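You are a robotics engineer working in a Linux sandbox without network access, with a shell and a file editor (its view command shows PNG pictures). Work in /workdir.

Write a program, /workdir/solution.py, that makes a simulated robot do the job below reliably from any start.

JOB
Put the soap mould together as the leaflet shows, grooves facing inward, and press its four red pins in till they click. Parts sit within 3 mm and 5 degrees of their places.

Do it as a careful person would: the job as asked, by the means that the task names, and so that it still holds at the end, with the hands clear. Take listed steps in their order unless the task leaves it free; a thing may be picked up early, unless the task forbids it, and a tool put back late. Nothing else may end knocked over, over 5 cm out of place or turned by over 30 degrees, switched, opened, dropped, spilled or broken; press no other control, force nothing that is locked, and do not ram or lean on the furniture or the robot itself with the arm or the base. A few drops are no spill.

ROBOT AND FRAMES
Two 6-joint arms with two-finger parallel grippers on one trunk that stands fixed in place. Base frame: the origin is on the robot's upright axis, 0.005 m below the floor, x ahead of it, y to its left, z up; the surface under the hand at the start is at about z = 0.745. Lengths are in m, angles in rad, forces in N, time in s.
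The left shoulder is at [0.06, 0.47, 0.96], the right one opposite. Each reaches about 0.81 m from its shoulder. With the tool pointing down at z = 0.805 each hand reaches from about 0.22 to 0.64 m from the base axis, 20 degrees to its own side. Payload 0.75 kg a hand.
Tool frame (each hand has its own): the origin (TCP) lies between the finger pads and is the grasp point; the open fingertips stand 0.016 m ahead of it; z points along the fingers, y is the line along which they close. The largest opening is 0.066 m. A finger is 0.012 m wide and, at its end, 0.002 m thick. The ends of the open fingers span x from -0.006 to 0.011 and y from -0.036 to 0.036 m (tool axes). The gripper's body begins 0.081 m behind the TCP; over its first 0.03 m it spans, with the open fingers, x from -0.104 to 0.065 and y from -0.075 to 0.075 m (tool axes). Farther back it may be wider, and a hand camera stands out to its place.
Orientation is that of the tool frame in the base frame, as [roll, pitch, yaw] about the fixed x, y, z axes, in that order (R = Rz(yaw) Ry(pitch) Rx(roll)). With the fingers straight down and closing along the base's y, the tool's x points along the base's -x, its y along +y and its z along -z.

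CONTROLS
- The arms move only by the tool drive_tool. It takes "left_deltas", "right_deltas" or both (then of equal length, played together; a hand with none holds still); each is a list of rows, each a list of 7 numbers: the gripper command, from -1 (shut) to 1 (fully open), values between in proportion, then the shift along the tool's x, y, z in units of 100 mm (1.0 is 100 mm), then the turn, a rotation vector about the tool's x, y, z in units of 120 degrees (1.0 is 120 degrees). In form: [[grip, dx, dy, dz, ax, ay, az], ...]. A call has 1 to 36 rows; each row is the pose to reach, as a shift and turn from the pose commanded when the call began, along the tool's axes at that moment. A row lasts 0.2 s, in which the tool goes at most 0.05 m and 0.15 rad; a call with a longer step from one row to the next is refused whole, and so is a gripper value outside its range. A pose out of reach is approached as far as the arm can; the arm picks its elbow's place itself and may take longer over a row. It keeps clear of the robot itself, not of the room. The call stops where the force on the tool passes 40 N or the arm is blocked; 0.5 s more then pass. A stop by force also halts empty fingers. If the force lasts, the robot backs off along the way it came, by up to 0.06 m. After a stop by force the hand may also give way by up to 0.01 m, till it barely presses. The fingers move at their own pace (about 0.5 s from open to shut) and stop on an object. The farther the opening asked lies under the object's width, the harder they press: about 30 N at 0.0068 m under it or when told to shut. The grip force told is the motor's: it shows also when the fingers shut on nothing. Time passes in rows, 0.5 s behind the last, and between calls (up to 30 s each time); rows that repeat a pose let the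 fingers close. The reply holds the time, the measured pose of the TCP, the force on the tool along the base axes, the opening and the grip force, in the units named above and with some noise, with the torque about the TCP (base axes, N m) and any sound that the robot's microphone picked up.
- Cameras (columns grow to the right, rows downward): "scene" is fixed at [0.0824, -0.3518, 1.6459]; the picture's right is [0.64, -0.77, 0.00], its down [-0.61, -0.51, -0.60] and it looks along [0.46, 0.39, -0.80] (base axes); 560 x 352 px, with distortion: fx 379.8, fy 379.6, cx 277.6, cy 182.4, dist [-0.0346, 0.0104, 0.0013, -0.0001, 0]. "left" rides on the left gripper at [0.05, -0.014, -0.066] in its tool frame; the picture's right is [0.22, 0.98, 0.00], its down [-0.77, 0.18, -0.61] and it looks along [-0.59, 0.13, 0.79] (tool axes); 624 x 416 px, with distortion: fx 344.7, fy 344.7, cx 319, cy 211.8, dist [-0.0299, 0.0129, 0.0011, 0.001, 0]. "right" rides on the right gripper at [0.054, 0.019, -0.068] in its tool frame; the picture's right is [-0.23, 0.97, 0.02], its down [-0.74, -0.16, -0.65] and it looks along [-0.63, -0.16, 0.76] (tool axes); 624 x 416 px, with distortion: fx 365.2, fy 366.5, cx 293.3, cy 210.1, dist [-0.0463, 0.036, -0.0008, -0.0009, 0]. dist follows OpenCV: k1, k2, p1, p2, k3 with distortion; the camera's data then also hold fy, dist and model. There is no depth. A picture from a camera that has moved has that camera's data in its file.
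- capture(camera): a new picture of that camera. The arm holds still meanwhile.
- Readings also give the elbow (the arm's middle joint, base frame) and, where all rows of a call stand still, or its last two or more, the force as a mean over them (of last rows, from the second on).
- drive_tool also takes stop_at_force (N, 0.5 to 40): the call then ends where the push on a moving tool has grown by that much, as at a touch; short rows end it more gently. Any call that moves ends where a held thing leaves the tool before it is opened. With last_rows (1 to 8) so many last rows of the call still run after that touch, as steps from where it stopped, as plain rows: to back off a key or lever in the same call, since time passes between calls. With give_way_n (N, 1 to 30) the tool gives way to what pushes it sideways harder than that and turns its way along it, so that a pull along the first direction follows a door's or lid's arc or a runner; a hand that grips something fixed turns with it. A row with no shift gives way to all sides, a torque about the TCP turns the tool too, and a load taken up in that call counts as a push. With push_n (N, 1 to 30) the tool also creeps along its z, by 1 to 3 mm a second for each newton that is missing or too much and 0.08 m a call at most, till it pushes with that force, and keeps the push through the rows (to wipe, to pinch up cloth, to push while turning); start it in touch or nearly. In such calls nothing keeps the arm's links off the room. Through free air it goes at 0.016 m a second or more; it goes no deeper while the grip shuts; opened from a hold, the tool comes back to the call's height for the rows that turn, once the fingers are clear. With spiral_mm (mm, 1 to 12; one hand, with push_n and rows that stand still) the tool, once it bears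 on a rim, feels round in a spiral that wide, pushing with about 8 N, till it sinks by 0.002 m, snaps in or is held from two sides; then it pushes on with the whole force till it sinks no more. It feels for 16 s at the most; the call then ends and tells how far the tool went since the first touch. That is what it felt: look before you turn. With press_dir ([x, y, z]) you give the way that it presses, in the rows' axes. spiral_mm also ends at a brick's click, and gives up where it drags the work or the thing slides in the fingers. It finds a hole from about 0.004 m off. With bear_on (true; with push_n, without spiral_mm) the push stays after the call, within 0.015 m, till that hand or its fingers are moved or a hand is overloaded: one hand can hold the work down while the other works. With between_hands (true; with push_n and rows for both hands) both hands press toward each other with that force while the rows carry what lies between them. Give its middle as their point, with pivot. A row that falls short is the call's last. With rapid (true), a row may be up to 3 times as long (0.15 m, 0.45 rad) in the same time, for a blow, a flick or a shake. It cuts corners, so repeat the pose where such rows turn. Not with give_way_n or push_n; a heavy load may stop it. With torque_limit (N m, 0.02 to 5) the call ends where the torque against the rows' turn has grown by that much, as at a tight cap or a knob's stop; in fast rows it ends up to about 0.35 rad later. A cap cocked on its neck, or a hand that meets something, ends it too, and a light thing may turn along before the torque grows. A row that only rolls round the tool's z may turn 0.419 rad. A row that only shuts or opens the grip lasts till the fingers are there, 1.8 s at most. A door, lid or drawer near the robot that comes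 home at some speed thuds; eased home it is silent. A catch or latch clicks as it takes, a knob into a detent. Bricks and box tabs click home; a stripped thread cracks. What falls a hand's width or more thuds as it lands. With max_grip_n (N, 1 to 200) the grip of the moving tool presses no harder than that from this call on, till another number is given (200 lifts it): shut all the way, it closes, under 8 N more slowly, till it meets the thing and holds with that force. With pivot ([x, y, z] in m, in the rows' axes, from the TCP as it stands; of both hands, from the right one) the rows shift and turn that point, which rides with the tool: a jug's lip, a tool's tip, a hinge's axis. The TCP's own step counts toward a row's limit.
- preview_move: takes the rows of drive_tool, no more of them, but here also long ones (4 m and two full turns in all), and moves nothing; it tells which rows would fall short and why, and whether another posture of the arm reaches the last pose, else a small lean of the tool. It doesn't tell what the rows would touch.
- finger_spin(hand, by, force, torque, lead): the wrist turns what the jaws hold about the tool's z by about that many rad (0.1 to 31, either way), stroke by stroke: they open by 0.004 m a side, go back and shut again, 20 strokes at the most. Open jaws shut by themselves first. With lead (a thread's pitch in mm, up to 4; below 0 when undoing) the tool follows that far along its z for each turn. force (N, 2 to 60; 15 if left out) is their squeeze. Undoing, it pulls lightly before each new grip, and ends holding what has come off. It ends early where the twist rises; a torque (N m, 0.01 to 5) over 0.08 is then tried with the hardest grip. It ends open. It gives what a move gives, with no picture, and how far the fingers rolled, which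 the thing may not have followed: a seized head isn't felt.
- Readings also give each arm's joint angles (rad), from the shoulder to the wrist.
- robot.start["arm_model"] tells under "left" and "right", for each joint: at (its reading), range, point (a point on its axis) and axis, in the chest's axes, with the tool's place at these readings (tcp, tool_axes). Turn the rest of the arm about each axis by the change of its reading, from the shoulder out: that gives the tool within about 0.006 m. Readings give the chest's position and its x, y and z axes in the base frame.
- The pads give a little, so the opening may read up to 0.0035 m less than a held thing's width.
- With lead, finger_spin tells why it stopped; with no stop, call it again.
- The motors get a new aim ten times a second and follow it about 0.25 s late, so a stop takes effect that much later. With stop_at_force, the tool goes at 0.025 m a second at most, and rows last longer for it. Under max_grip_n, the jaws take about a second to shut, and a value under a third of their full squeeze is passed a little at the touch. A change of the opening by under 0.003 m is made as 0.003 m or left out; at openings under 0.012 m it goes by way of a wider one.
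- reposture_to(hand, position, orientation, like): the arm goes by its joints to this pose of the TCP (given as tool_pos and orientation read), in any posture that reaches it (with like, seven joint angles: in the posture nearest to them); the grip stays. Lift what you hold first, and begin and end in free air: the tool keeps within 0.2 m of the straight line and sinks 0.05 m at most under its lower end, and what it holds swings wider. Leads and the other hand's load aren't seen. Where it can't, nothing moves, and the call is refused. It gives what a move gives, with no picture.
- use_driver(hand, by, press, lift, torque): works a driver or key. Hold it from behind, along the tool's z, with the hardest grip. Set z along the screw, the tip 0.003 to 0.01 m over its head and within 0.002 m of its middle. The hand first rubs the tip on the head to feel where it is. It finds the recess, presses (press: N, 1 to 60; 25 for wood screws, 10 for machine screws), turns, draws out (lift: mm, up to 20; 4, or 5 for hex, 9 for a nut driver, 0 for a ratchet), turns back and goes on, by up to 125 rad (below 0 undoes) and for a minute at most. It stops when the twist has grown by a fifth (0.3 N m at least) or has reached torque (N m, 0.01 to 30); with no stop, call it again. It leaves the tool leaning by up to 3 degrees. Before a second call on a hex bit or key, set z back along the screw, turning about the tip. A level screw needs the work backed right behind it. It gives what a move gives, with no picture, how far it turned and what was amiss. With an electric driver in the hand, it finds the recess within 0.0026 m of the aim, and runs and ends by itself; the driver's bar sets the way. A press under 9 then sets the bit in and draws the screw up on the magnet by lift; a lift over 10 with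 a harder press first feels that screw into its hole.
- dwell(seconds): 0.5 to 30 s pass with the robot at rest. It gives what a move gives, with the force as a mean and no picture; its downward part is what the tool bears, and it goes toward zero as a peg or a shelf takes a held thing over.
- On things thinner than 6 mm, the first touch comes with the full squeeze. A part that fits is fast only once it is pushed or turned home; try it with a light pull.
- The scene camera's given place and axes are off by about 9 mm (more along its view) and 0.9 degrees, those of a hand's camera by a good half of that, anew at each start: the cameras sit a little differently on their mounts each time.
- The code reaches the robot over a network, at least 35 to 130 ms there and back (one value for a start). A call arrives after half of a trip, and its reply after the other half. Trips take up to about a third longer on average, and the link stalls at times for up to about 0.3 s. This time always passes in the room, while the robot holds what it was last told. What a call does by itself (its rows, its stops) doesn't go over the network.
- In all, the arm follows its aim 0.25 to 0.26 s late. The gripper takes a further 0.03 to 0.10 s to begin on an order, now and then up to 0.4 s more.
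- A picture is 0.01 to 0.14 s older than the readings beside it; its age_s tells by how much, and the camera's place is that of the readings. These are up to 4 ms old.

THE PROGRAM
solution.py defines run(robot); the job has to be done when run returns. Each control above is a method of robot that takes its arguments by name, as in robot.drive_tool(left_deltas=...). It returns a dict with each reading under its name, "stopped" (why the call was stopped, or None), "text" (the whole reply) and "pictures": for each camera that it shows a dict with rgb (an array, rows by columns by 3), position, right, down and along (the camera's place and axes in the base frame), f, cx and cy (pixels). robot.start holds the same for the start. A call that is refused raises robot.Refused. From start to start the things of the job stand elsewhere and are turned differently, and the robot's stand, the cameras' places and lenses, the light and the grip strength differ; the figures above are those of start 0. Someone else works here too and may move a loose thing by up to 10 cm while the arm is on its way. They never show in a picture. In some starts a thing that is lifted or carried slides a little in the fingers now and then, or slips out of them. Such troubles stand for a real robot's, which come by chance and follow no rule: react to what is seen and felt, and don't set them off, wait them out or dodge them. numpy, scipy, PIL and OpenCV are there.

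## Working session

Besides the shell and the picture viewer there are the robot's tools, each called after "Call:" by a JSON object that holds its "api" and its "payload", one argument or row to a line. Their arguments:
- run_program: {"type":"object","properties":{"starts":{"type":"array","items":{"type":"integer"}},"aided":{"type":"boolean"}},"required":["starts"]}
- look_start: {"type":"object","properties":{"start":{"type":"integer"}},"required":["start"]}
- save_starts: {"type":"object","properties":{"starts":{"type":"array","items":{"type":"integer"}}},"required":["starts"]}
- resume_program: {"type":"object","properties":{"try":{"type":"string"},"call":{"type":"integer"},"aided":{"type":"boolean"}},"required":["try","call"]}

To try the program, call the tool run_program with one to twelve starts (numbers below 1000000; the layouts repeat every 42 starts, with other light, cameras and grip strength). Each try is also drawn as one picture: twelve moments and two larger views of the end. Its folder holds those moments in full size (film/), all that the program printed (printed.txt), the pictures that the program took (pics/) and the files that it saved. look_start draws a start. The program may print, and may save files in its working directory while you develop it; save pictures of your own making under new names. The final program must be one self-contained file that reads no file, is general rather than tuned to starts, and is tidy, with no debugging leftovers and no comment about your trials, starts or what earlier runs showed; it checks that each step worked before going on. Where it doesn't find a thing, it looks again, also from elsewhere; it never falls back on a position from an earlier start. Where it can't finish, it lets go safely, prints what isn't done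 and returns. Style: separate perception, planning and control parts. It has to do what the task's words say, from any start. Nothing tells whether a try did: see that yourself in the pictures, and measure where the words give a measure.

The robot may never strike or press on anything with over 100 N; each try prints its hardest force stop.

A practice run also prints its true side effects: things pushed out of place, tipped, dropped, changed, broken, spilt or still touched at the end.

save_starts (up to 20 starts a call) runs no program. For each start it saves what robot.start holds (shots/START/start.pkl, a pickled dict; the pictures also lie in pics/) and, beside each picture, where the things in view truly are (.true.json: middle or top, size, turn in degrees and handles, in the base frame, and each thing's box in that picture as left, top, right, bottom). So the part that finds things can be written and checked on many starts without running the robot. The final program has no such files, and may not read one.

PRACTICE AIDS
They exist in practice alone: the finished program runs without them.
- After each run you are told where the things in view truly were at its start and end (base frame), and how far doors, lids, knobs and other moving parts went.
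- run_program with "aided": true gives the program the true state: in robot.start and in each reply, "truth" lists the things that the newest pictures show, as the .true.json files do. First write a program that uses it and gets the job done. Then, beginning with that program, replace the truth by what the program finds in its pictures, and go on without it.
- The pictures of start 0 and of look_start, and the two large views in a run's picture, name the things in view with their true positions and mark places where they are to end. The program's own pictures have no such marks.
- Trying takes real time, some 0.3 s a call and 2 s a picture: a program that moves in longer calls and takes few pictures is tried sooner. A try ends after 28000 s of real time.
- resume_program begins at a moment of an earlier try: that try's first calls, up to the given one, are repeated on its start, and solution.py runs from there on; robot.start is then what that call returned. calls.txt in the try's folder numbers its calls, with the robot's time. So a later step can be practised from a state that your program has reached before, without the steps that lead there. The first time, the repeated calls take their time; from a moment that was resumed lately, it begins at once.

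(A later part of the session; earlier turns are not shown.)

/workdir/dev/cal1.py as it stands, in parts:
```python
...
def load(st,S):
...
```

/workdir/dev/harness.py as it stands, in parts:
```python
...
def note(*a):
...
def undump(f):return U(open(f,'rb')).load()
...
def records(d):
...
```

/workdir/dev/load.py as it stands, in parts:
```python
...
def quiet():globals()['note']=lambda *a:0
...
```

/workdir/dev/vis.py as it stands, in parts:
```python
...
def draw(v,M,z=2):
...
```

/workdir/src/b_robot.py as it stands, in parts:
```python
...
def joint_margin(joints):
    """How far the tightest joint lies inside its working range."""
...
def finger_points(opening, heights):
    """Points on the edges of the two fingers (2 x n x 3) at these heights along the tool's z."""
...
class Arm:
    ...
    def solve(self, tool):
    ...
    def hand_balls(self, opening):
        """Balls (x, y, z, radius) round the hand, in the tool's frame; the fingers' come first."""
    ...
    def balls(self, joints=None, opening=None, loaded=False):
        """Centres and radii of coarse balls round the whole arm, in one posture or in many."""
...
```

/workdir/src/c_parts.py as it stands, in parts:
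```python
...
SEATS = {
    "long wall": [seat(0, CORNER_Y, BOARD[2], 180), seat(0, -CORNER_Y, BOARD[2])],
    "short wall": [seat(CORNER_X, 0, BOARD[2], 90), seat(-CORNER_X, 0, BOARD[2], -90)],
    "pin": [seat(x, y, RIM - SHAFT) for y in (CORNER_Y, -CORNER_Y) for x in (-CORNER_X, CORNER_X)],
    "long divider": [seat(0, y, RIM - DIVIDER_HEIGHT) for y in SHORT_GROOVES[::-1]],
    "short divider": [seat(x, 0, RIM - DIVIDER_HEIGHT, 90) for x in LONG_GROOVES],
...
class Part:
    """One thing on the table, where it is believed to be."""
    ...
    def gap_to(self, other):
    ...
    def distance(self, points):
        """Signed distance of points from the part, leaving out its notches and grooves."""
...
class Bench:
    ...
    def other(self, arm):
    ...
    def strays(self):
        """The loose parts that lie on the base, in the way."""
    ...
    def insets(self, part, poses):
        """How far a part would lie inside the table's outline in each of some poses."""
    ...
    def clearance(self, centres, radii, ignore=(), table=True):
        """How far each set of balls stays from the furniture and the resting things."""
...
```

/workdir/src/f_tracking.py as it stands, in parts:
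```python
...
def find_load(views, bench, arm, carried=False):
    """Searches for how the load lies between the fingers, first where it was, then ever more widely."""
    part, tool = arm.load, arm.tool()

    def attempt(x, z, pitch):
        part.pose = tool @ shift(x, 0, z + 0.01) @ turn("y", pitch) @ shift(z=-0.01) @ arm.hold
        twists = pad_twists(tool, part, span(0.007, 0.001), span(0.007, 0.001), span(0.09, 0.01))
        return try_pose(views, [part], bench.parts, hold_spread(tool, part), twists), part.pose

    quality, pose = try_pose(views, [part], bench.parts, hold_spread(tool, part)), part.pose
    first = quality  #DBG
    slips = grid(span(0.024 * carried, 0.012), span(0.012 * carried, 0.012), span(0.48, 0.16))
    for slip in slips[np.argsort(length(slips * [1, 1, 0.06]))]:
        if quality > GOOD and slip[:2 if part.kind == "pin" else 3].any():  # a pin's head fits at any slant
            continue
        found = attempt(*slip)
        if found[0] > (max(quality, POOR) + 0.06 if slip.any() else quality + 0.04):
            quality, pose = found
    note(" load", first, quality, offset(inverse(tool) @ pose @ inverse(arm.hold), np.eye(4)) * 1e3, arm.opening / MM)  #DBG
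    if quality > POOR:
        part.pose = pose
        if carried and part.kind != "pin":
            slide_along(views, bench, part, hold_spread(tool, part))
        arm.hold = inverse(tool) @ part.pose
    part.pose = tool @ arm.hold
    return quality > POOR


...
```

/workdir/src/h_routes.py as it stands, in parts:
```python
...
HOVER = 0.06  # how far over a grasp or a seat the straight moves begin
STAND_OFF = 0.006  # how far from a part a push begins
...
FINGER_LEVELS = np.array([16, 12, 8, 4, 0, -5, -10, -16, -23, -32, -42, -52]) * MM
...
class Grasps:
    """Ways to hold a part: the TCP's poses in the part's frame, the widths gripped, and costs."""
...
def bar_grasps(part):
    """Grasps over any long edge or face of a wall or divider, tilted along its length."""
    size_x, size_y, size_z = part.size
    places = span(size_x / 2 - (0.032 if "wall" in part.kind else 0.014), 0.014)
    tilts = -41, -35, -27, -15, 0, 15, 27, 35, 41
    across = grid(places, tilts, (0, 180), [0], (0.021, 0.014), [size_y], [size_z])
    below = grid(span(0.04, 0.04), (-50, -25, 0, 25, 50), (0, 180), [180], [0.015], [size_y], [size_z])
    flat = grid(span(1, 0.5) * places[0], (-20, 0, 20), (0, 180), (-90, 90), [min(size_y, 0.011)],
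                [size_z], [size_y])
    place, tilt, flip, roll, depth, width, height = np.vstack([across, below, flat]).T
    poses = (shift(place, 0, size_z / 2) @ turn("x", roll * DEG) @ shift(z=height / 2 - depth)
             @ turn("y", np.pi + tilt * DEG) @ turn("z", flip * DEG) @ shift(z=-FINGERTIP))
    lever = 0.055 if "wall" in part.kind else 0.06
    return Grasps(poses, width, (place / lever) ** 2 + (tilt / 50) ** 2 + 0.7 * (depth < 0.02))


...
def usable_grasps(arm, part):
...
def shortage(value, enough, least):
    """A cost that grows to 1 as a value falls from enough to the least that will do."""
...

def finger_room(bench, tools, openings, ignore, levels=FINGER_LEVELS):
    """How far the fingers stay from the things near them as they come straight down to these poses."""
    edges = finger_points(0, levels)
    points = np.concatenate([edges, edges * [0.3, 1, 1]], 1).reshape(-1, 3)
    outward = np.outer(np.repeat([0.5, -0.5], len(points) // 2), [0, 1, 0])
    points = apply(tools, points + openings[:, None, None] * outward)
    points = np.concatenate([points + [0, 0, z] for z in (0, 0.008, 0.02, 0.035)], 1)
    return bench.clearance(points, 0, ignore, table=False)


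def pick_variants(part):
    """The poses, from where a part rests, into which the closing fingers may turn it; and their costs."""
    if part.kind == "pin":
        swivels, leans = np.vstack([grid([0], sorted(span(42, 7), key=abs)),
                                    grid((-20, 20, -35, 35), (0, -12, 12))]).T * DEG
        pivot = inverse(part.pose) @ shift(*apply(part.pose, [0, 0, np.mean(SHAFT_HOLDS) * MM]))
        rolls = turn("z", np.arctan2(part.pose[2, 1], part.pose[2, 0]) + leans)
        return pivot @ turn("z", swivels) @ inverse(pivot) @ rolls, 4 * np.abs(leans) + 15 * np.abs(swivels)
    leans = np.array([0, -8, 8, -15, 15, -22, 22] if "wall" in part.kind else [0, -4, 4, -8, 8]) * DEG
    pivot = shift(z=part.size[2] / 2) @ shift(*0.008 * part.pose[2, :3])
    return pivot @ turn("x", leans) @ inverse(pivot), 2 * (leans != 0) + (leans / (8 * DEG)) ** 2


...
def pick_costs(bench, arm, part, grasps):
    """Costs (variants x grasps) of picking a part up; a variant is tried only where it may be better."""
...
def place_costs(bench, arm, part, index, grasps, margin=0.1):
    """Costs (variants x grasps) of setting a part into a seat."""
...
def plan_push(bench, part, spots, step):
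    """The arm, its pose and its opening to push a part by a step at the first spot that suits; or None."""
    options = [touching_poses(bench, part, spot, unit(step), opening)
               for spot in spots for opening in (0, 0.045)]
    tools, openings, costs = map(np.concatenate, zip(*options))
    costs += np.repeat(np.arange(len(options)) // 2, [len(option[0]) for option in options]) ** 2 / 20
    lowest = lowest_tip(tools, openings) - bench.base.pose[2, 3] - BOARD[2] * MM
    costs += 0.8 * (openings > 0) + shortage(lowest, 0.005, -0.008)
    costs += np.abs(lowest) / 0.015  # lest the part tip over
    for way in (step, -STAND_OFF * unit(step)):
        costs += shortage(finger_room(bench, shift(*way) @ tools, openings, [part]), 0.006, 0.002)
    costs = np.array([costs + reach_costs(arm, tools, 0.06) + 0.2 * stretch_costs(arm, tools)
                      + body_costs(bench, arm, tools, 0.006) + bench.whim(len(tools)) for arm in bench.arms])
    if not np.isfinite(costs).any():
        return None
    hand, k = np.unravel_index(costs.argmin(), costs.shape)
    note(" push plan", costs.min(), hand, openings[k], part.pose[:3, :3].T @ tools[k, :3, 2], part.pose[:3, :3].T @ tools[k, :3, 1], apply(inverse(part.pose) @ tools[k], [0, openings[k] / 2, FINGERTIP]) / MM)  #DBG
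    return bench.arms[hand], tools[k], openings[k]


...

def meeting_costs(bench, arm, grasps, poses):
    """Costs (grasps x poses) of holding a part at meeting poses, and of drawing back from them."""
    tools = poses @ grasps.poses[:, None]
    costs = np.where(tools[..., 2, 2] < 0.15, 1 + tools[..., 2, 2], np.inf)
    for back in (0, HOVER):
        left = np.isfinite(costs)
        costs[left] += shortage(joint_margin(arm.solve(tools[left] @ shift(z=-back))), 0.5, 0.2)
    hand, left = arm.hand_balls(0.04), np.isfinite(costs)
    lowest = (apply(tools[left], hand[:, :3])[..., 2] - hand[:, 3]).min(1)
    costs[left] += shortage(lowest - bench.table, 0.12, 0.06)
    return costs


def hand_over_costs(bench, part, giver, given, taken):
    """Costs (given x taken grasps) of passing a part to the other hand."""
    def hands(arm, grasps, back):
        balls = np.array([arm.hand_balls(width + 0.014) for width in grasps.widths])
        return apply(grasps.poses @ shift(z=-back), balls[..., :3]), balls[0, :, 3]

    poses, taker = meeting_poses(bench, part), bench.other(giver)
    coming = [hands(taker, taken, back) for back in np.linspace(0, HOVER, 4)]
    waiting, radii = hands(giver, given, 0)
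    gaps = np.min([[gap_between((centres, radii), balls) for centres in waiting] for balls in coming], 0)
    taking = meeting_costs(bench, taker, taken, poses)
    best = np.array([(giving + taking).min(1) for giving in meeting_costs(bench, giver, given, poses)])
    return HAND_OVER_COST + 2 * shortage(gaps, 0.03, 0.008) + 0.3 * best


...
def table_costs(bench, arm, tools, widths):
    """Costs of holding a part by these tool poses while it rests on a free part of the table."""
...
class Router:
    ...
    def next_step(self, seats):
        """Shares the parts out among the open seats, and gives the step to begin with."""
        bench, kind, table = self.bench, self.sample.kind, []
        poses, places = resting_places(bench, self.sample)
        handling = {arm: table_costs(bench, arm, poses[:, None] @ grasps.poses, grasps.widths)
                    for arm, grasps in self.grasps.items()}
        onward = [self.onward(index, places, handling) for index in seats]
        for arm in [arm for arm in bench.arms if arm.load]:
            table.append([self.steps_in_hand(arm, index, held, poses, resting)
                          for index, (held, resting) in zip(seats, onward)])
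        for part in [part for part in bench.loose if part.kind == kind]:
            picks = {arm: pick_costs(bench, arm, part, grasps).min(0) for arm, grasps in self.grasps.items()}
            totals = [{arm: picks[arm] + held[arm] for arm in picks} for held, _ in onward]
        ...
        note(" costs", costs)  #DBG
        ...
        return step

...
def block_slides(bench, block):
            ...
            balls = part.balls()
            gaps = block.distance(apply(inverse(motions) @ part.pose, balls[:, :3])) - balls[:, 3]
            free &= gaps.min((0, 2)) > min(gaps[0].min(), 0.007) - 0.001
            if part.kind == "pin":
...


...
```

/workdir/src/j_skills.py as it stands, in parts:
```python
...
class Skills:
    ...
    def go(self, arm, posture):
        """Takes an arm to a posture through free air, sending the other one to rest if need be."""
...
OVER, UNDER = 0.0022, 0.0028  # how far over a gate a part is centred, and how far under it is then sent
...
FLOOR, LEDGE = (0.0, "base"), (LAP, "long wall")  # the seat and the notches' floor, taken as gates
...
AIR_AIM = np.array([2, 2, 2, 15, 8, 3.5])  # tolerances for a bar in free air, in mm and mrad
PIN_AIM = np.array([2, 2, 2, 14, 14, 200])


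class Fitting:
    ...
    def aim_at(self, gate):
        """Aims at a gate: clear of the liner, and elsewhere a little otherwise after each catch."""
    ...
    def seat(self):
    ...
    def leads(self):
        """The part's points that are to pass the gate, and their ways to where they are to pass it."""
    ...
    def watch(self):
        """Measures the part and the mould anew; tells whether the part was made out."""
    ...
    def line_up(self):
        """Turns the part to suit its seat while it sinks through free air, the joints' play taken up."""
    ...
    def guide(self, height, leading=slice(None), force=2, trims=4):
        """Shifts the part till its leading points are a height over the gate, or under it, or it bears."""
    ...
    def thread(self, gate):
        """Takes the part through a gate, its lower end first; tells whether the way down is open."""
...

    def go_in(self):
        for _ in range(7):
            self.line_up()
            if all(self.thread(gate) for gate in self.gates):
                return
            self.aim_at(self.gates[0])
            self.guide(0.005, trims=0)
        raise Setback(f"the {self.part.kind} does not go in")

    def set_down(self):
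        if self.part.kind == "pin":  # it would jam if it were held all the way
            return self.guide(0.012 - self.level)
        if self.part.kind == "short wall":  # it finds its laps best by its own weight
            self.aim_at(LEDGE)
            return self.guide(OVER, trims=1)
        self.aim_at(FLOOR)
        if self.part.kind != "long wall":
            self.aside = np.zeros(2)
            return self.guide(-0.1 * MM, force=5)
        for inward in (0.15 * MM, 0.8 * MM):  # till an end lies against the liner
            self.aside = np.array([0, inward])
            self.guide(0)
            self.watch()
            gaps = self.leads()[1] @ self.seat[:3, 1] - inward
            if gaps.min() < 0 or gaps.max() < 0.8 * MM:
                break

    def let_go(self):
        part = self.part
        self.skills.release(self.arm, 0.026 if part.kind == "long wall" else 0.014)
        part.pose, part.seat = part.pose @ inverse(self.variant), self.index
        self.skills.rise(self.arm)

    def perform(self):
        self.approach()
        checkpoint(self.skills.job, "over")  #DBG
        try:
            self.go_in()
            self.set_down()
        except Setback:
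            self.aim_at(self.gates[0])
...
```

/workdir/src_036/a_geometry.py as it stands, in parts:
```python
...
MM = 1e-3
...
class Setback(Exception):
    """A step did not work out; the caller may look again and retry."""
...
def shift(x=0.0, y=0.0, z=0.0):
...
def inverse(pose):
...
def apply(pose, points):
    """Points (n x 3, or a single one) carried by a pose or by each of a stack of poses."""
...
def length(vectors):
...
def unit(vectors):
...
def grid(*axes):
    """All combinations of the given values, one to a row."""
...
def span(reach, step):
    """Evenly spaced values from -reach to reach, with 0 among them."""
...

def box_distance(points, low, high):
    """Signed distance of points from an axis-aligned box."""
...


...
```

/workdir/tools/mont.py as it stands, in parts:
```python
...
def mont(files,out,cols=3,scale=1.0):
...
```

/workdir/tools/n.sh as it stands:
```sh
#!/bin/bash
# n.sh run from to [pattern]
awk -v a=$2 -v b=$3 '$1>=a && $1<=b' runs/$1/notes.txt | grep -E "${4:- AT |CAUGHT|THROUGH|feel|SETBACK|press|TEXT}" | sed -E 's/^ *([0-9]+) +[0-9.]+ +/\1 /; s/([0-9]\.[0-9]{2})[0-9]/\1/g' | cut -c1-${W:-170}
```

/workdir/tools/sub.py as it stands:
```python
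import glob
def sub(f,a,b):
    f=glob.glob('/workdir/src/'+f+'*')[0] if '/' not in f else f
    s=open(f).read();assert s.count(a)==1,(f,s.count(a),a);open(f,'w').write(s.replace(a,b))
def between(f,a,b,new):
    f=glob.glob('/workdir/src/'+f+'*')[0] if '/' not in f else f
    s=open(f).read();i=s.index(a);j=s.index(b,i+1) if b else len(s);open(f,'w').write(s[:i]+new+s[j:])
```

```bash
cd /workdir && export OPENBLAS_NUM_THREADS=1 && cat > tmp/t3.py <<'E'
exec(open('/workdir/dev/load.py').read())
quiet()
def byx(g,c):
    x=np.round(np.abs((g.poses[:,0,3]+.016*g.poses[:,0,2]))/.014).astype(int)*14
    return {int(k):round(float(c[x==k].min()),1) for k in np.unique(x) if np.isfinite(c[x==k].min())}
for f in ['038_start150/ck_0080','036_start24/ck_0079','036_start26/ck_0079','038_start152/ck_0079']:
    J=undump(glob.glob('runs/'+f+'*')[0]);B=J.bench;w=Part('long wall',np.eye(4),B.base.scale)
    print(f,'scale',B.base.scale,w.size/MM,'base',B.base.middle/MM,[(p.kind,round(p.gap_to(B.base)/MM),round(B.insets(p,p.pose[None])[0]/MM)) for p in B.loose if p.gap_to(B.base)<.06])
    P=B.base.pose
    for d in (0,.006,.012,.02,.03):
        B.base.pose=P@shift(y=-d)
        print('  d',d,[byx(g,place_costs(B,a,w,0,g).min(0)) for a in B.arms for g in [usable_grasps(a,w)]])
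    B.base.pose=P
    print('  margin .05',[byx(g,place_costs(B,a,w,0,g,.05).min(0)) for a in B.arms for g in [usable_grasps(a,w)]])
for f in ['038_start150/ck_0155','036_start24/ck_0143','036_start26/ck_0180']:
    J=undump(glob.glob('runs/'+f+'*')[0]);B=J.bench;w=B.strays[0]
    print(f,[byx(g,pick_costs(B,a,w,g).min(0)) for a in B.arms for g in [usable_grasps(a,w)]])
for d in sorted(glob.glob('runs/03[68]_*'))[::3]:
    e,h=[],[]
    for c,n,kw,r in records(d):
        for s in ('left','right'):
            if n!='capture' and s+'_opening' in r and r[s+'_gripper_force']>5:(e if r[s+'_opening']<.0005 else h if r[s+'_opening']>.012 else []).append(r[s+'_gripper_force'])
    print(d,'empty',np.percentile(e or [0],[5,50,95]),'held',np.percentile(h,[5,50,95]))
E
python tmp/t3.py; for f in runs/03[68]_*/notes.txt; do awk '/ROUTE.*long wall (pick|hand)/{g=$0; sub(/.* x/,"x",g); sub(/ at.*/,"",g)} /ROUTE.*long wall fit/{on=1} / AT /{at=$0} /PLACED long wall/&&on{on=0; sub(/.*\[/,"",at); split(at,a," "); p=$0; sub(/.*\[/,"",p); split(p,b," "); printf "%s %s %-14s at y %5.1f %5.1f z %5.1f %5.1f push %4.1f -> x %5.1f y %5.1f %5.1f %s\n", substr(FILENAME,15,3), $6, g, a[2],a[5],a[3],a[6],a[8],b[1],b[2],b[5], ($7=="False"?"X":"")}' $f; done
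```

```text
038_start150/ck_0080 scale 1.0248921274235379 [276.72  15.68  42.84] base [531.1   55.3  750.11] [('long wall', 20, 154), ('long divider', 41, 179), ('block', 28, 51), ('pin', 25, 9), ('pin', 31, 70), ('pin', 12, 67)]
  d 0 [{42: 9.4, 56: 7.9, 70: 6.9, 84: 6.2, 98: 5.4, 112: 5.0}, {98: 7.6, 112: 5.9}]
  d 0.006 [{28: 9.4, 42: 7.6, 56: 6.5, 70: 5.8, 84: 5.2, 98: 4.7, 112: 4.4}, {84: 8.6, 98: 6.5, 112: 5.2}]
  d 0.012 [{14: 9.2, 28: 7.7, 42: 6.3, 56: 5.5, 70: 5.0, 84: 4.5, 98: 4.0, 112: 3.7}, {84: 7.2, 98: 5.6, 112: 4.5}]
  d 0.02 [{0: 8.6, 14: 7.1, 28: 6.1, 42: 5.1, 56: 4.6, 70: 4.1, 84: 3.7, 98: 3.3, 112: 3.1}, {70: 7.8, 84: 5.9, 98: 4.7, 112: 3.7}]
  d 0.03 [{0: 6.3, 14: 5.5, 28: 4.8, 42: 4.0, 56: 3.5, 70: 3.2, 84: 2.9, 98: 2.5, 112: 2.3}, {56: 8.1, 70: 6.0, 84: 4.7, 98: 3.7, 112: 2.8}]
  margin .05 [{28: 11.0, 42: 8.9, 56: 7.5, 70: 6.6, 84: 6.0, 98: 5.2, 112: 4.8}, {84: 9.8, 98: 7.3, 112: 5.7}]
036_start24/ck_0079 scale 1.0260337323286366 [277.03  15.7   42.89] base [531.31  55.95 749.56] [('long wall', 20, 154), ('long divider', 41, 178), ('block', 27, 50), ('pin', 25, 8), ('pin', 31, 69), ('pin', 11, 71)]
  d 0 [{42: 9.3, 56: 7.9, 70: 6.9, 84: 6.1, 98: 5.4, 112: 5.0}, {98: 7.7, 112: 6.0}]
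  d 0.006 [{28: 9.3, 42: 7.6, 56: 6.5, 70: 5.8, 84: 5.2, 98: 4.7, 112: 4.4}, {84: 8.7, 98: 6.5, 112: 5.2}]
  d 0.012 [{14: 9.2, 28: 7.6, 42: 6.3, 56: 5.4, 70: 5.0, 84: 4.5, 98: 4.0, 112: 3.7}, {84: 7.3, 98: 5.6, 112: 4.5}]
  d 0.02 [{0: 8.5, 14: 7.1, 28: 6.0, 42: 5.1, 56: 4.6, 70: 4.1, 84: 3.6, 98: 3.3, 112: 3.0}, {70: 7.9, 84: 5.9, 98: 4.8, 112: 3.7}]
  d 0.03 [{0: 6.3, 14: 5.5, 28: 4.8, 42: 3.9, 56: 3.5, 70: 3.2, 84: 2.8, 98: 2.5, 112: 2.3}, {56: 8.2, 70: 6.1, 84: 4.8, 98: 3.7, 112: 2.9}]
  margin .05 [{28: 10.9, 42: 8.9, 56: 7.5, 70: 6.6, 84: 5.8, 98: 5.2, 112: 4.8}, {84: 10.0, 98: 7.4, 112: 5.7}]
036_start26/ck_0079 scale 1.0280901201690305 [277.58  15.73  42.97] base [541.9   -2.05 739.74] [('long wall', 30, 34), ('block', 34, 38), ('pin', 25, 60)]
  d 0 [{}, {70: 7.3, 84: 5.9, 98: 5.0, 112: 4.2}]
  d 0.006 [{}, {56: 8.1, 70: 6.2, 84: 5.2, 98: 4.3, 112: 3.6}]
  d 0.012 [{112: 8.4}, {42: 8.5, 56: 6.8, 70: 5.4, 84: 4.5, 98: 3.7, 112: 3.2}]
  d 0.02 [{98: 7.7, 112: 6.5}, {42: 6.7, 56: 5.6, 70: 4.5, 84: 3.7, 98: 3.1, 112: 2.6}]
  d 0.03 [{70: 8.2, 84: 6.9, 98: 5.8, 112: 5.1}, {28: 6.6, 42: 5.3, 56: 4.4, 70: 3.5, 84: 2.8, 98: 2.4, 112: 2.0}]
  margin .05 [{112: 13.6}, {56: 9.1, 70: 6.9, 84: 5.6, 98: 4.8, 112: 4.0}]
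038_start152/ck_0079 scale 1.0269405139717005 [277.27  15.71  42.93] base [541.66  -2.05 739.64] [('long wall', 30, 35), ('block', 34, 39), ('pin', 23, 61)]
  d 0 [{}, {70: 7.3, 84: 5.9, 98: 5.1, 112: 4.5}]
  d 0.006 [{}, {56: 7.7, 70: 6.2, 84: 5.1, 98: 4.3, 112: 3.9}]
  d 0.012 [{112: 8.2}, {42: 8.4, 56: 6.5, 70: 5.3, 84: 4.5, 98: 3.7, 112: 3.4}]
  d 0.02 [{98: 7.5, 112: 6.4}, {42: 6.7, 56: 5.4, 70: 4.4, 84: 3.7, 98: 3.0, 112: 2.8}]
  d 0.03 [{70: 7.9, 84: 6.6, 98: 5.7, 112: 5.0}, {28: 6.6, 42: 5.3, 56: 4.3, 70: 3.5, 84: 2.8, 98: 2.4, 112: 2.1}]
  margin .05 [{112: 13.5}, {56: 8.8, 70: 6.9, 84: 5.6, 98: 4.8, 112: 4.2}]
038_start150/ck_0155 [{0: 11.3, 14: 10.9, 28: 10.6, 42: 7.0, 56: 6.7, 70: 6.5, 84: 6.3, 98: 6.1, 112: 4.3}, {84: 10.9, 98: 7.0, 112: 6.6}]
036_start24/ck_0143 [{14: 11.0, 28: 10.7, 42: 10.4, 56: 6.9, 70: 6.7, 84: 6.4, 98: 6.2, 112: 6.1}, {84: 10.8, 98: 6.9, 112: 6.5}]
036_start26/ck_0180 [{}, {42: 11.1, 56: 10.7, 70: 6.8, 84: 6.5, 98: 4.3, 112: 4.0}]
runs/036_start20 empty [24.45 25.4  25.95] held [32.5  33.05 33.5 ]
runs/036_start23 empty [24.9 25.6 26.2] held [32.5 33.  33.4]
runs/036_start26 empty [15.6 16.8 18.4] held [22.5  23.   23.42]
runs/036_start29 empty [25.2 25.6 26.2] held [32.5 33.  33.5]
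runs/038_start146 empty [16.6 17.6 18.6] held [23.5 24.  24.5]
runs/038_start149 empty [25.2 25.8 26.2] held [32.4 33.  33.4]
runs/038_start152 empty [24.2  25.   25.98] held [32.5 33.  33.6]
runs/038_start155 empty [25.34 25.8  26.27] held [32.5 33.  33.5]
20/ 0 x14 z22 t15u   at y   0.1  -0.9 z   1.0   1.4 push -3.5 -> x   0.2 y   0.4  -1.3 
20/ 1 x0 z22 t-0d    at y  -0.5   0.1 z   1.7   0.5 push -0.6 -> x  -0.0 y  -0.0   0.3 
21/ 0 x-56 z20 t-35d at y  -0.0  -1.5 z   1.1   0.0 push -0.8 -> x  -1.0 y  -0.4  -2.0 
21/ 1 x-70 z20 t-15d at y   0.2  -0.7 z   1.5   0.5 push -0.1 -> x   0.5 y   0.3  -0.7 
22/ 0 x-28 z20 t-35d at y  -0.2   0.2 z   1.0   0.7 push -0.7 -> x  -0.1 y  -0.2  -0.3 
22/ 1 x-28 z20 t-15d at y  -1.3   0.2 z  -0.0   0.3 push -1.0 -> x   0.2 y  -1.7   0.1 
23/ 0 x-42 z21 t-41u at y  -0.3   1.2 z   1.8   1.8 push -2.1 -> x   0.8 y  -1.0   0.8 
23/ 1 x-56 z21 t-35u at y   0.1  -0.7 z   1.9   0.9 push -0.4 -> x  -0.5 y  -0.2  -2.7 X
23/ 1 x0 z21 t-0u    at y  -1.8  -0.1 z   0.7   0.5 push  2.0 -> x  -0.8 y  -1.4   0.2 
24/ 0 x98 z22 t41d   at y   0.3  -1.0 z   0.6   1.7 push -1.8 -> x   0.1 y  -1.2  -2.8 X
24/ 0 x98 z22 t35u   at y   0.2  -0.2 z   0.4   1.5 push -2.9 -> x   1.3 y  -0.5  -1.1 
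24/ 1 x-14 z22 t-15d at y  -0.8   0.5 z  -0.1   0.5 push  0.6 -> x   0.2 y  -1.3   0.7 
25/ 0 x-56 z20 t-41d at y  -0.1  -0.0 z  -0.1   0.1 push -0.5 -> x   0.0 y  -0.3  -0.5 
25/ 1 x-56 z20 t-35u at y  -0.4  -0.9 z  -0.2   0.2 push  1.2 -> x  -0.5 y  -0.7  -1.2 
26/ 0 x-98 z22 t-41d at y   0.9  -5.6 z   2.8   0.5 push -7.7 -> x  -2.9 y   0.8  -7.1 X
26/ 0 x-112 z22 t-35d at y   0.9  -0.3 z   3.4   2.0 push -5.2 -> x  -0.9 y  -1.2  -1.5 
26/ 1 x-42 z22 t-15d at y  -0.4   0.0 z   0.6   0.3 push -0.7 -> x   0.0 y  -0.5   0.2 
27/ 0 x-28 z20 t-35d at y  -0.9  -0.3 z   2.6   1.5 push -1.8 -> x   0.4 y  -1.4  -0.8 
27/ 1 x-14 z20 t-27d at y  -0.2  -0.8 z   1.4   0.7 push -0.4 -> x   0.0 y  -0.2  -0.8 
28/ 0 x-42 z20 t-35u at y   0.1  -2.3 z   2.0   0.5 push -2.5 -> x  -1.1 y   0.2  -2.7 X
28/ 1 x0 z20 t-15d   at y  -0.3  -0.4 z   0.2   0.4 push  3.2 -> x   0.2 y  -0.2  -0.1 
28/ 1 x0 z20 t-0d    at y  -0.8   0.5 z   0.4   0.7 push -3.0 -> x   0.1 y  -1.4   0.2 
29/ 0 x-28 z22 t-41d at y   0.9  -2.6 z   1.2   0.2 push -1.1 -> x  -0.2 y   0.6  -4.1 X
29/ 0 x-14 z22 t-27d at y  -0.6  -0.2 z  -0.1  -0.2 push -0.7 -> x   0.6 y  -0.4  -0.4 
29/ 1 x-14 z22 t-15d at y   0.8  -0.3 z   0.2   0.1 push -0.2 -> x  -0.1 y   0.7  -0.1 
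30/ 0 x-56 z20 t-35d at y   0.5  -0.6 z   1.1   0.2 push -0.8 -> x  -1.2 y  -0.5  -1.5 
30/ 1 x-28 z20 t-27u at y   0.5  -0.4 z   0.3   0.3 push -1.1 -> x  -0.6 y  -0.0  -0.4 
31/ 0 x28 z21 t35u   at y   0.4  -1.0 z   0.3   0.2 push -1.9 -> x  -0.0 y   0.3  -1.5 
31/ 1 x0 z21 t-0d    at y  -1.0  -1.9 z   0.2   0.6 push  3.5 -> x  -0.9 y  -0.1  -1.5 
146 0 x14 z22 t15u   at y  -0.6  -0.0 z   0.1  -0.0 push  1.6 -> x   0.0 y  -0.8   0.3 
146 1 x0 z22 t-0d    at y  -0.6   0.0 z   1.2   0.4 push  0.4 -> x  -0.3 y  -0.6   0.5 
147 0 x-56 z20 t-35d at y  -0.0   0.3 z   1.8   0.5 push -1.1 -> x  -0.8 y  -0.0  -0.1 
147 1 x-70 z20 t-15d at y  -0.5  -0.8 z   1.7   0.4 push -0.2 -> x  -0.3 y   0.1  -0.4 
148 0 x-28 z20 t-35d at y  -0.6  -0.2 z   0.3   0.2 push -1.3 -> x   0.1 y  -1.3  -1.1 
148 1 x-28 z20 t-15d at y  -0.4  -0.5 z   0.5   0.5 push  2.4 -> x  -0.1 y  -0.8  -0.5 
149 0 x-42 z22 t-41u at y  -0.5  -0.5 z   0.3   1.1 push  0.9 -> x  -0.6 y  -0.8   0.3 
149 1 x-56 z22 t-35u at y   0.2  -0.6 z   1.0   0.9 push  0.9 -> x   0.7 y  -0.3  -0.6 
150 0 x98 z22 t41d   at y  -2.0  -0.0 z  -0.5  -0.0 push -2.6 -> x   0.5 y  -3.1  -1.9 X
150 1 x42 z22 t35u   at y  -0.6   0.6 z   1.0   0.7 push -1.3 -> x  -0.1 y  -0.8   1.1 
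151 0 x-42 z20 t-41d at y   0.4   0.4 z   1.2   0.3 push -6.7 -> x   0.7 y  -0.3  -0.5 
151 1 x-56 z20 t-35u at y   0.2  -0.3 z   2.8   1.0 push -1.9 -> x  -0.1 y  -0.8  -1.6 
152 0 x-70 z22 t-41d at y   1.5   1.1 z   5.6   4.1 push -0.7 -> x   1.8 y  -1.8  -1.8 X
152 1 x-28 z22 t-15d at y   0.3  -0.8 z   0.4   1.1 push  1.5 -> x  -0.3 y   0.2   0.3 
153 0 x-42 z20 t-27d at y   0.0  -0.6 z   0.9   0.3 push -1.7 -> x  -0.3 y   1.1   0.5 
153 1 x-28 z20 t-27d at y  -0.1  -0.6 z   0.4   0.4 push -1.5 -> x   0.5 y  -0.0  -0.8 
154 0 x-28 z20 t-27d at y  -1.3   0.2 z   1.6   0.4 push -1.2 -> x  -0.5 y  -0.2   0.4 
154 1 x0 z20 t-15d   at y   0.7  -1.9 z   0.3   0.3 push  0.4 -> x   1.2 y   0.6  -2.3 
155 0 x-42 z22 t-35d at y  -0.2   0.4 z   0.1   0.6 push -0.2 -> x   0.3 y  -0.5   0.0 
155 1 x-14 z22 t-15d at y   0.2  -0.3 z   0.3   0.3 push  1.7 -> x   0.4 y   0.1  -0.3 
156 0 x-70 z20 t-27d at y  -0.0  -0.9 z   0.4   0.6 push  0.4 -> x   0.0 y  -0.9  -1.9 
156 1 x-28 z20 t-27u at y   0.6  -0.3 z   0.5   0.2 push -0.1 -> x  -0.4 y  -0.1  -1.3 
157 0 x28 z21 t35u   at y   0.5  -1.1 z   0.4   0.3 push -2.8 -> x   0.4 y   0.5  -1.7 
157 1 x0 z21 t-0d    at y   0.5  -0.3 z   0.2   0.2 push  0.9 -> x   0.2 y   0.6  -0.3 
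```

```bash
cd /workdir && export OPENBLAS_NUM_THREADS=1 && cat > tmp/e.py <<'E'
exec(open('tools/sub.py').read())
sub('h_','''    places = span(size_x / 2 - (0.032 if "wall" in part.kind else 0.014), 0.014)
''','''    places = span({"long wall": 0.098, "short wall": 0.07}.get(part.kind, size_x / 2 - 0.014), 0.014)
''')
sub('h_','''    lever = 0.055 if "wall" in part.kind else 0.06
    return Grasps(poses, width, (place / lever) ** 2 + (tilt / 50) ** 2 + 0.7 * (depth < 0.02))
''','''    costs = (place / (0.055 if "wall" in part.kind else 0.06)) ** 2 + (tilt / 50) ** 2 + 0.7 * (depth < 0.02)
    if part.kind == "long wall":  # held near an end, it may swing down by its own weight
        costs += (np.maximum(np.abs(place) - np.where(depth < 0.02, 0.056, 0.07), 0) / 0.01) ** 2
    return Grasps(poses, width, costs)
''')
between('h_','def finger_room','def pick_variants','''def finger_room(bench, tools, openings, ignore, levels=FINGER_LEVELS):
    """How far the fingers stay from the things near them as they come straight down to these poses."""
    edges = finger_points(0, levels)
    skin, room = np.concatenate([edges, edges * [0.3, 1, 1]], 1).reshape(-1, 3), np.empty(len(tools))
    outward = np.outer(np.repeat([0.5, -0.5], len(skin) // 2), [0, 1, 0])
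    for some in batches(len(tools), 100):
        points = apply(tools[some], skin + openings[some, None, None] * outward)
        points = np.concatenate([points + [0, 0, z] for z in (0, 0.008, 0.02, 0.035)], 1)
        room[some] = bench.clearance(points, 0, ignore, table=False)
    return room


''')
sub('h_','''    for way in (step, -STAND_OFF * unit(step)):
        costs += shortage(finger_room(bench, shift(*way) @ tools, openings, [part]), 0.006, 0.002)
''','''    for way in (step, -STAND_OFF * unit(step)):
        tools, openings, costs = (each[np.isfinite(costs)] for each in (tools, openings, costs))
        costs += shortage(finger_room(bench, shift(*way) @ tools, openings, [part]), 0.006, 0.002)
''')
between('j_','    def go_in','    def let_go','''    def go_in(self):
        for attempt in range(7):
            self.line_up()
            if all(self.thread(gate) for gate in self.gates):
                self.set_down()
                if self.part.kind != "long wall" or self.stands_square(1 + attempt / 4):
                    return
            self.aim_at(self.gates[0])
            self.guide(0.005, trims=0)
        raise Setback(f"the {self.part.kind} does not go in")

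    def set_down(self):
        if self.part.kind == "pin":  # it would jam if it were held all the way
            return self.guide(0.012 - self.level)
        if self.part.kind == "short wall":  # it finds its laps best by its own weight
            self.aim_at(LEDGE)
            return self.guide(OVER, trims=1)
        self.aim_at(FLOOR)
        if self.part.kind != "long wall":
            self.aside = np.zeros(2)
            return self.guide(-0.1 * MM, force=5)
        for inward in (0.15 * MM, 0.8 * MM):  # till an end lies against the liner
            self.aside = np.array([0, inward])
            self.guide(0)
            self.watch()
            gaps = self.leads()[1] @ self.seat[:3, 1] - inward
            if gaps.min() < 0 or gaps.max() < 0.8 * MM:
                break

    def stands_square(self, laxity):
        """Whether a long wall that has been set down is near enough its place to be let go."""
        ways = self.leads()[1] @ self.seat[:3, :3] - np.r_[self.aside, 0]
        note(" square", laxity, -ways / MM)  #DBG
        return (np.abs(ways) < laxity * SETTING_AIM * MM).all()

''')
sub('j_','''            self.go_in()
            self.set_down()
''','''            self.go_in()
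''')
sub('j_','''PIN_AIM = np.array([2, 2, 2, 14, 14, 200])
''','''PIN_AIM = np.array([2, 2, 2, 14, 14, 200])
SETTING_AIM = np.array([1.3, 1.5, 3.5])  # tolerances for the ends of a long wall as it is let go, in mm
''')
E
python tmp/e.py; sed -n 1,60p src/a_*.py
```

```text
"""Assembles the soap mould: long walls, short walls, pins, long dividers, short dividers.

Both arms are first calibrated on pictures of the mould's base. One hand then carries each part,
by way of the table or of the other hand where reach demands it, while the free hand's camera
watches it into its place.

Sections: geometry, models, perception, planning, control, and the job itself.
"""
import itertools
from contextlib import suppress
from dataclasses import dataclass

import cv2
import numpy as np
from scipy.optimize import least_squares, linear_sum_assignment
from scipy.spatial.transform import Rotation

MM = 1e-3
DEG = np.pi / 180
SIDES = ("left", "right")


class Setback(Exception):
    """A step did not work out; the caller may look again and retry."""


# ==================================================================================================
# Geometry: poses are 4 x 4 matrices; a twist is a shift and a rotation vector along the base axes
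# ==================================================================================================

def frame(rotation=np.eye(3), position=(0, 0, 0)):
    rotation, position = np.asarray(rotation), np.asarray(position)
    pose = np.zeros(np.broadcast_shapes(rotation.shape[:-2], position.shape[:-1]) + (4, 4))
    pose[..., :3, :3], pose[..., :3, 3], pose[..., 3, 3] = rotation, position, 1
    return pose


def shift(x=0.0, y=0.0, z=0.0):
    return frame(position=np.stack(np.broadcast_arrays(x, y, z), -1))


def turn(axis, angle):
    i, j = {"x": (1, 2), "y": (2, 0), "z": (0, 1)}[axis]
    pose = np.zeros(np.shape(angle) + (4, 4)) + np.eye(4)
    pose[..., i, i] = pose[..., j, j] = np.cos(angle)
    pose[..., j, i], pose[..., i, j] = np.sin(angle), -np.sin(angle)
    return pose


def inverse(pose):
    back = np.swapaxes(pose[..., :3, :3], -1, -2)
    return frame(back, -(back @ pose[..., :3, 3:])[..., 0])


def apply(pose, points):
    """Points (n x 3, or a single one) carried by a pose or by each of a stack of poses."""
    points = np.asarray(points, float)
    if points.ndim == 1:
        return pose[..., :3, :3] @ points + pose[..., :3, 3]
    return points @ np.swapaxes(pose[..., :3, :3], -1, -2) + pose[..., None, :3, 3]
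```

```bash
cd /workdir && export OPENBLAS_NUM_THREADS=1 && sed -n 78,99p src/a_*.py && cat > tmp/e.py <<'E'
exec(open('tools/sub.py').read())
sub('a_','''def box_distance(''','''def batches(count, size):
    """Slices by which to work through long arrays in little memory."""
    return [slice(start, start + size) for start in range(0, count, size)]


def box_distance(''')
E
python tmp/e.py; cat > tmp/t2.py <<'E'
exec(open('/workdir/dev/load.py').read())
import tracemalloc,resource
quiet()
tracemalloc.start()
def T(name,f,*a):
    tracemalloc.reset_peak();b=tracemalloc.get_traced_memory()[0];t=time.time();r=f(*a);print(name,'peak MB %.0f kept %.0f  %.1fs rss %.0f'%((tracemalloc.get_traced_memory()[1]-b)/1e6,(tracemalloc.get_traced_memory()[0]-b)/1e6,time.time()-t,resource.getrusage(0).ru_maxrss/1e3));return r
L=lambda s:undump(glob.glob('runs/'+s+'*')[0])
B=L('038_start150/ck_0080').bench
T('calib plan',plan_calibration,B,B.arms[0],11)
T('draw',plan_draw,B)
for k in SEATS:
    R=T('router '+k,Router,B,k);T(' next',R.next_step,[0,1])
B=L('036_start24/ck_0390').bench;T('slide',plan_slide,B)
B=L('036_start24/ck_0441').bench;T('press',plan_press,B,[p for p in B.mould if p.kind=='pin'][0])
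B=L('036_start24/ck_0413').bench;a=[a for a in B.arms if a.load][0];T('watch',plan_watch,B,B.other(a),[a.joints])
v,B=L('036_start24/k_0079_stock')[:2];B.outline=T('outline',find_outline,v,B);T('stock',find_stock,v,B)
v,B=L('036_start24/k_0052_cal')[:2];T('base',find_base,v[:2],B.table);T('calibrate',calibrate,B.arms,B.base,v);T('leaflet',find_leaflet,v,B)
B=L('038_start157/ck_0221').bench
w=[p for p in B.mould if p.kind=='short wall' and not p.checked][0]
T('coax',plan_coax,B,w)
E
python tmp/t2.py
```

```text
def unit(vectors):
    return vectors / (length(vectors)[..., None] + 1e-12)


def grid(*axes):
    """All combinations of the given values, one to a row."""
    return np.stack(np.meshgrid(*axes, indexing="ij"), -1).reshape(-1, len(axes))


def span(reach, step):
    """Evenly spaced values from -reach to reach, with 0 among them."""
    count = int(round(reach / step))
    return np.arange(-count, count + 1) * step


def yaw_of(pose):
    return np.arctan2(pose[..., 1, 0], pose[..., 0, 0])


def box_distance(points, low, high):
calib plan peak MB 12 kept 0  0.1s rss 110
draw peak MB 14 kept 0  5.3s rss 116
router long wall peak MB 215 kept 5  12.4s rss 318
 next peak MB 199 kept 0  1.7s rss 318
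router short wall peak MB 171 kept 3  7.0s rss 318
 next peak MB 153 kept 0  1.1s rss 318
router pin peak MB 97 kept 1  2.6s rss 318
 next peak MB 36 kept 0  5.3s rss 318
router long divider peak MB 222 kept 6  11.6s rss 326
 next peak MB 205 kept 0  2.1s rss 326
router short divider peak MB 178 kept 4  7.6s rss 326
 next peak MB 159 kept 0  3.3s rss 326
slide peak MB 234 kept 0  12.2s rss 353
press peak MB 3 kept 0  0.0s rss 353
watch peak MB 10 kept 0  0.2s rss 353
outline peak MB 19 kept 0  0.1s rss 353
stock peak MB 67 kept -5  29.8s rss 353
base peak MB 11 kept 0  0.3s rss 353
calibrate peak MB 67 kept 0  35.6s rss 353
leaflet peak MB 18 kept 0  0.2s rss 353
coax peak MB 107 kept 1  4.5s rss 353
```

```bash
cd /workdir && export OPENBLAS_NUM_THREADS=1 && cat > tmp/e.py <<'E'
exec(open('tools/sub.py').read())
between('h_','def meeting_costs','def hand_over_costs','''def meeting_costs(bench, arm, grasps, poses):
    """Costs (grasps x poses) of holding a part at meeting poses, and of drawing back from them."""
    hand, table = arm.hand_balls(0.04), np.empty((len(grasps.poses), len(poses)))
    for some in batches(len(table), 40):
        tools = poses @ grasps.poses[some, None]
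        costs = np.where(tools[..., 2, 2] < 0.15, 1 + tools[..., 2, 2], np.inf)
        for back in (0, HOVER):
            left = np.isfinite(costs)
            costs[left] += shortage(joint_margin(arm.solve(tools[left] @ shift(z=-back))), 0.5, 0.2)
        left = np.isfinite(costs)
        lowest = (apply(tools[left], hand[:, :3])[..., 2] - hand[:, 3]).min(1)
        costs[left] += shortage(lowest - bench.table, 0.12, 0.06)
        table[some] = costs
    return table


''')
sub('h_','''        handling = {arm: table_costs(bench, arm, poses[:, None] @ grasps.poses, grasps.widths)
                    for arm, grasps in self.grasps.items()}
''','''        handling = {arm: np.array([table_costs(bench, arm, pose @ own.poses, own.widths) for pose in poses])
                    for arm, own in self.grasps.items()}
''')
sub('h_','''            gaps = block.distance(apply(inverse(motions) @ part.pose, balls[:, :3])) - balls[:, 3]
''','''            gaps = np.array([block.distance(apply(inverse(stage) @ part.pose, balls[:, :3])) - balls[:, 3]
                             for stage in motions])
''')
sub('f_','''    slips = grid(span(0.024 * carried, 0.012), span(0.012 * carried, 0.012), span(0.48, 0.16))
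    for slip in slips[np.argsort(length(slips * [1, 1, 0.06]))]:
''','''    slips = grid(span(0.024 * carried, 0.012), span(0.012 * carried, 0.012), span(1.44, 0.16))
    slips = slips[(np.abs(slips[:, 2]) < 0.5) | ~slips[:, :2].any(1) & (part.kind != "pin")]
    for slip in slips[np.argsort(length(slips * [1, 1, 0.06]))]:
''')
E
python tmp/e.py; sed -i '/k_00/d' tmp/t2.py; python tmp/t2.py;  W=150 tools/n.sh 038_start150 263 302 'load|ROUTE|grip'; ls runs/038_start150 | grep -E "^k_0(2[6-9]|3[0-3])" | tr '\n' ' '
```

```text
263 grip 13.40 15.68 23.80
265 ROUTE 5.6 long wall fit R 0
270 load 0.06 0.12 [-0.4 0.1 -4.8 7.9 -9.8 0.2] 12.00
274 load 0.03 0.03 [1.1 0.2 0.7 2.6 -13.3 0.9] 12.00
278 ROUTE 7.7 long wall fit R 0
282 load 0.03 0.03 [-1.2 -0.1 -0.2 -0.3 9.8 2.1] 11.80
286 load 0.02 0.02 [0.3 0.1 0.3 6.3 -7.1 0.9] 11.80
290 ROUTE 13.7 long wall fit R 0
294 load 0.10 0.10 [0.0 -0.1 -0.9 -2.6 -0.4 -2.8] 11.80
298 load 0.04 0.08 [-5.3 0.0 -0.8 -0.4 4.6 7.2] 11.80
302 ROUTE 10.8 long wall put down R [349.3 -314.3 779.9]
k_0260_hold.pkl k_0270_watch.pkl k_0274_watch.pkl k_0282_watch.pkl k_0286_watch.pkl k_0294_watch.pkl k_0298_watch.pkl k_0316_part.pkl k_0318_part.pkl k_0329_hold.pkl k_0339_hold.pkl Traceback (most recent call last):
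  File "/workdir/tmp/t2.py", line 8, in <module>
    T('calib plan',plan_calibration,B,B.arms[0],11)
                                    ^
NameError: name 'B' is not defined
```

```bash
cd /workdir && export OPENBLAS_NUM_THREADS=1 && sed -i "s/^T('calib plan'/B=L('038_start150\/ck_0080').bench;T('calib plan'/" tmp/t2.py; python tmp/t2.py | awk '{printf "%s; ",$0}'; echo; cat > tmp/t4.py <<'E'
exec(open('/workdir/dev/load.py').read())
ims=[]
for k,ck,side in (('0270','0270',1),('0329','0329',0)):
    v,part,parts=undump(glob.glob(f'runs/038_start150/k_{k}*')[0])[:3]
    B=undump(glob.glob(f'runs/038_start150/ck_{ck}*')[0]).bench;a=B.arms[side]
    t=time.time();print(find_load(v,B,a,True),time.time()-t)
    ims+=[draw(x,[a.load],B.parts,1) for x in v[:2]]
mont(ims,'/workdir/tmp/a.png',2,0.8)
E
python tmp/t4.py
```

```text
calib plan peak MB 12 kept 0  0.0s rss 110; draw peak MB 14 kept 0  5.4s rss 115; router long wall peak MB 32 kept 5  12.9s rss 134;  next peak MB 16 kept 0  2.0s rss 135; router short wall peak MB 26 kept 3  7.0s rss 139;  next peak MB 15 kept 0  1.5s rss 139; router pin peak MB 21 kept 1  2.6s rss 139;  next peak MB 14 kept 0  6.0s rss 139; router long divider peak MB 34 kept 6  11.9s rss 140;  next peak MB 16 kept 0  2.6s rss 140; router short divider peak MB 27 kept 4  7.9s rss 140;  next peak MB 16 kept 0  3.8s rss 140; slide peak MB 71 kept 0  11.8s rss 187; press peak MB 3 kept 0  0.0s rss 187; watch peak MB 10 kept 0  0.2s rss 187; coax peak MB 107 kept 1  4.8s rss 229; 
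   0    0.0  load 0.057 0.128 [0.7 0.3 -5.6 13.3 -9.8 2.1] 12.000
False 2.624101161956787
   0    0.0  load 0.219 0.219 [-0.8 0.4 -0.2 15.0 2.8 -3.7] 15.100
False 3.9948980808258057
```

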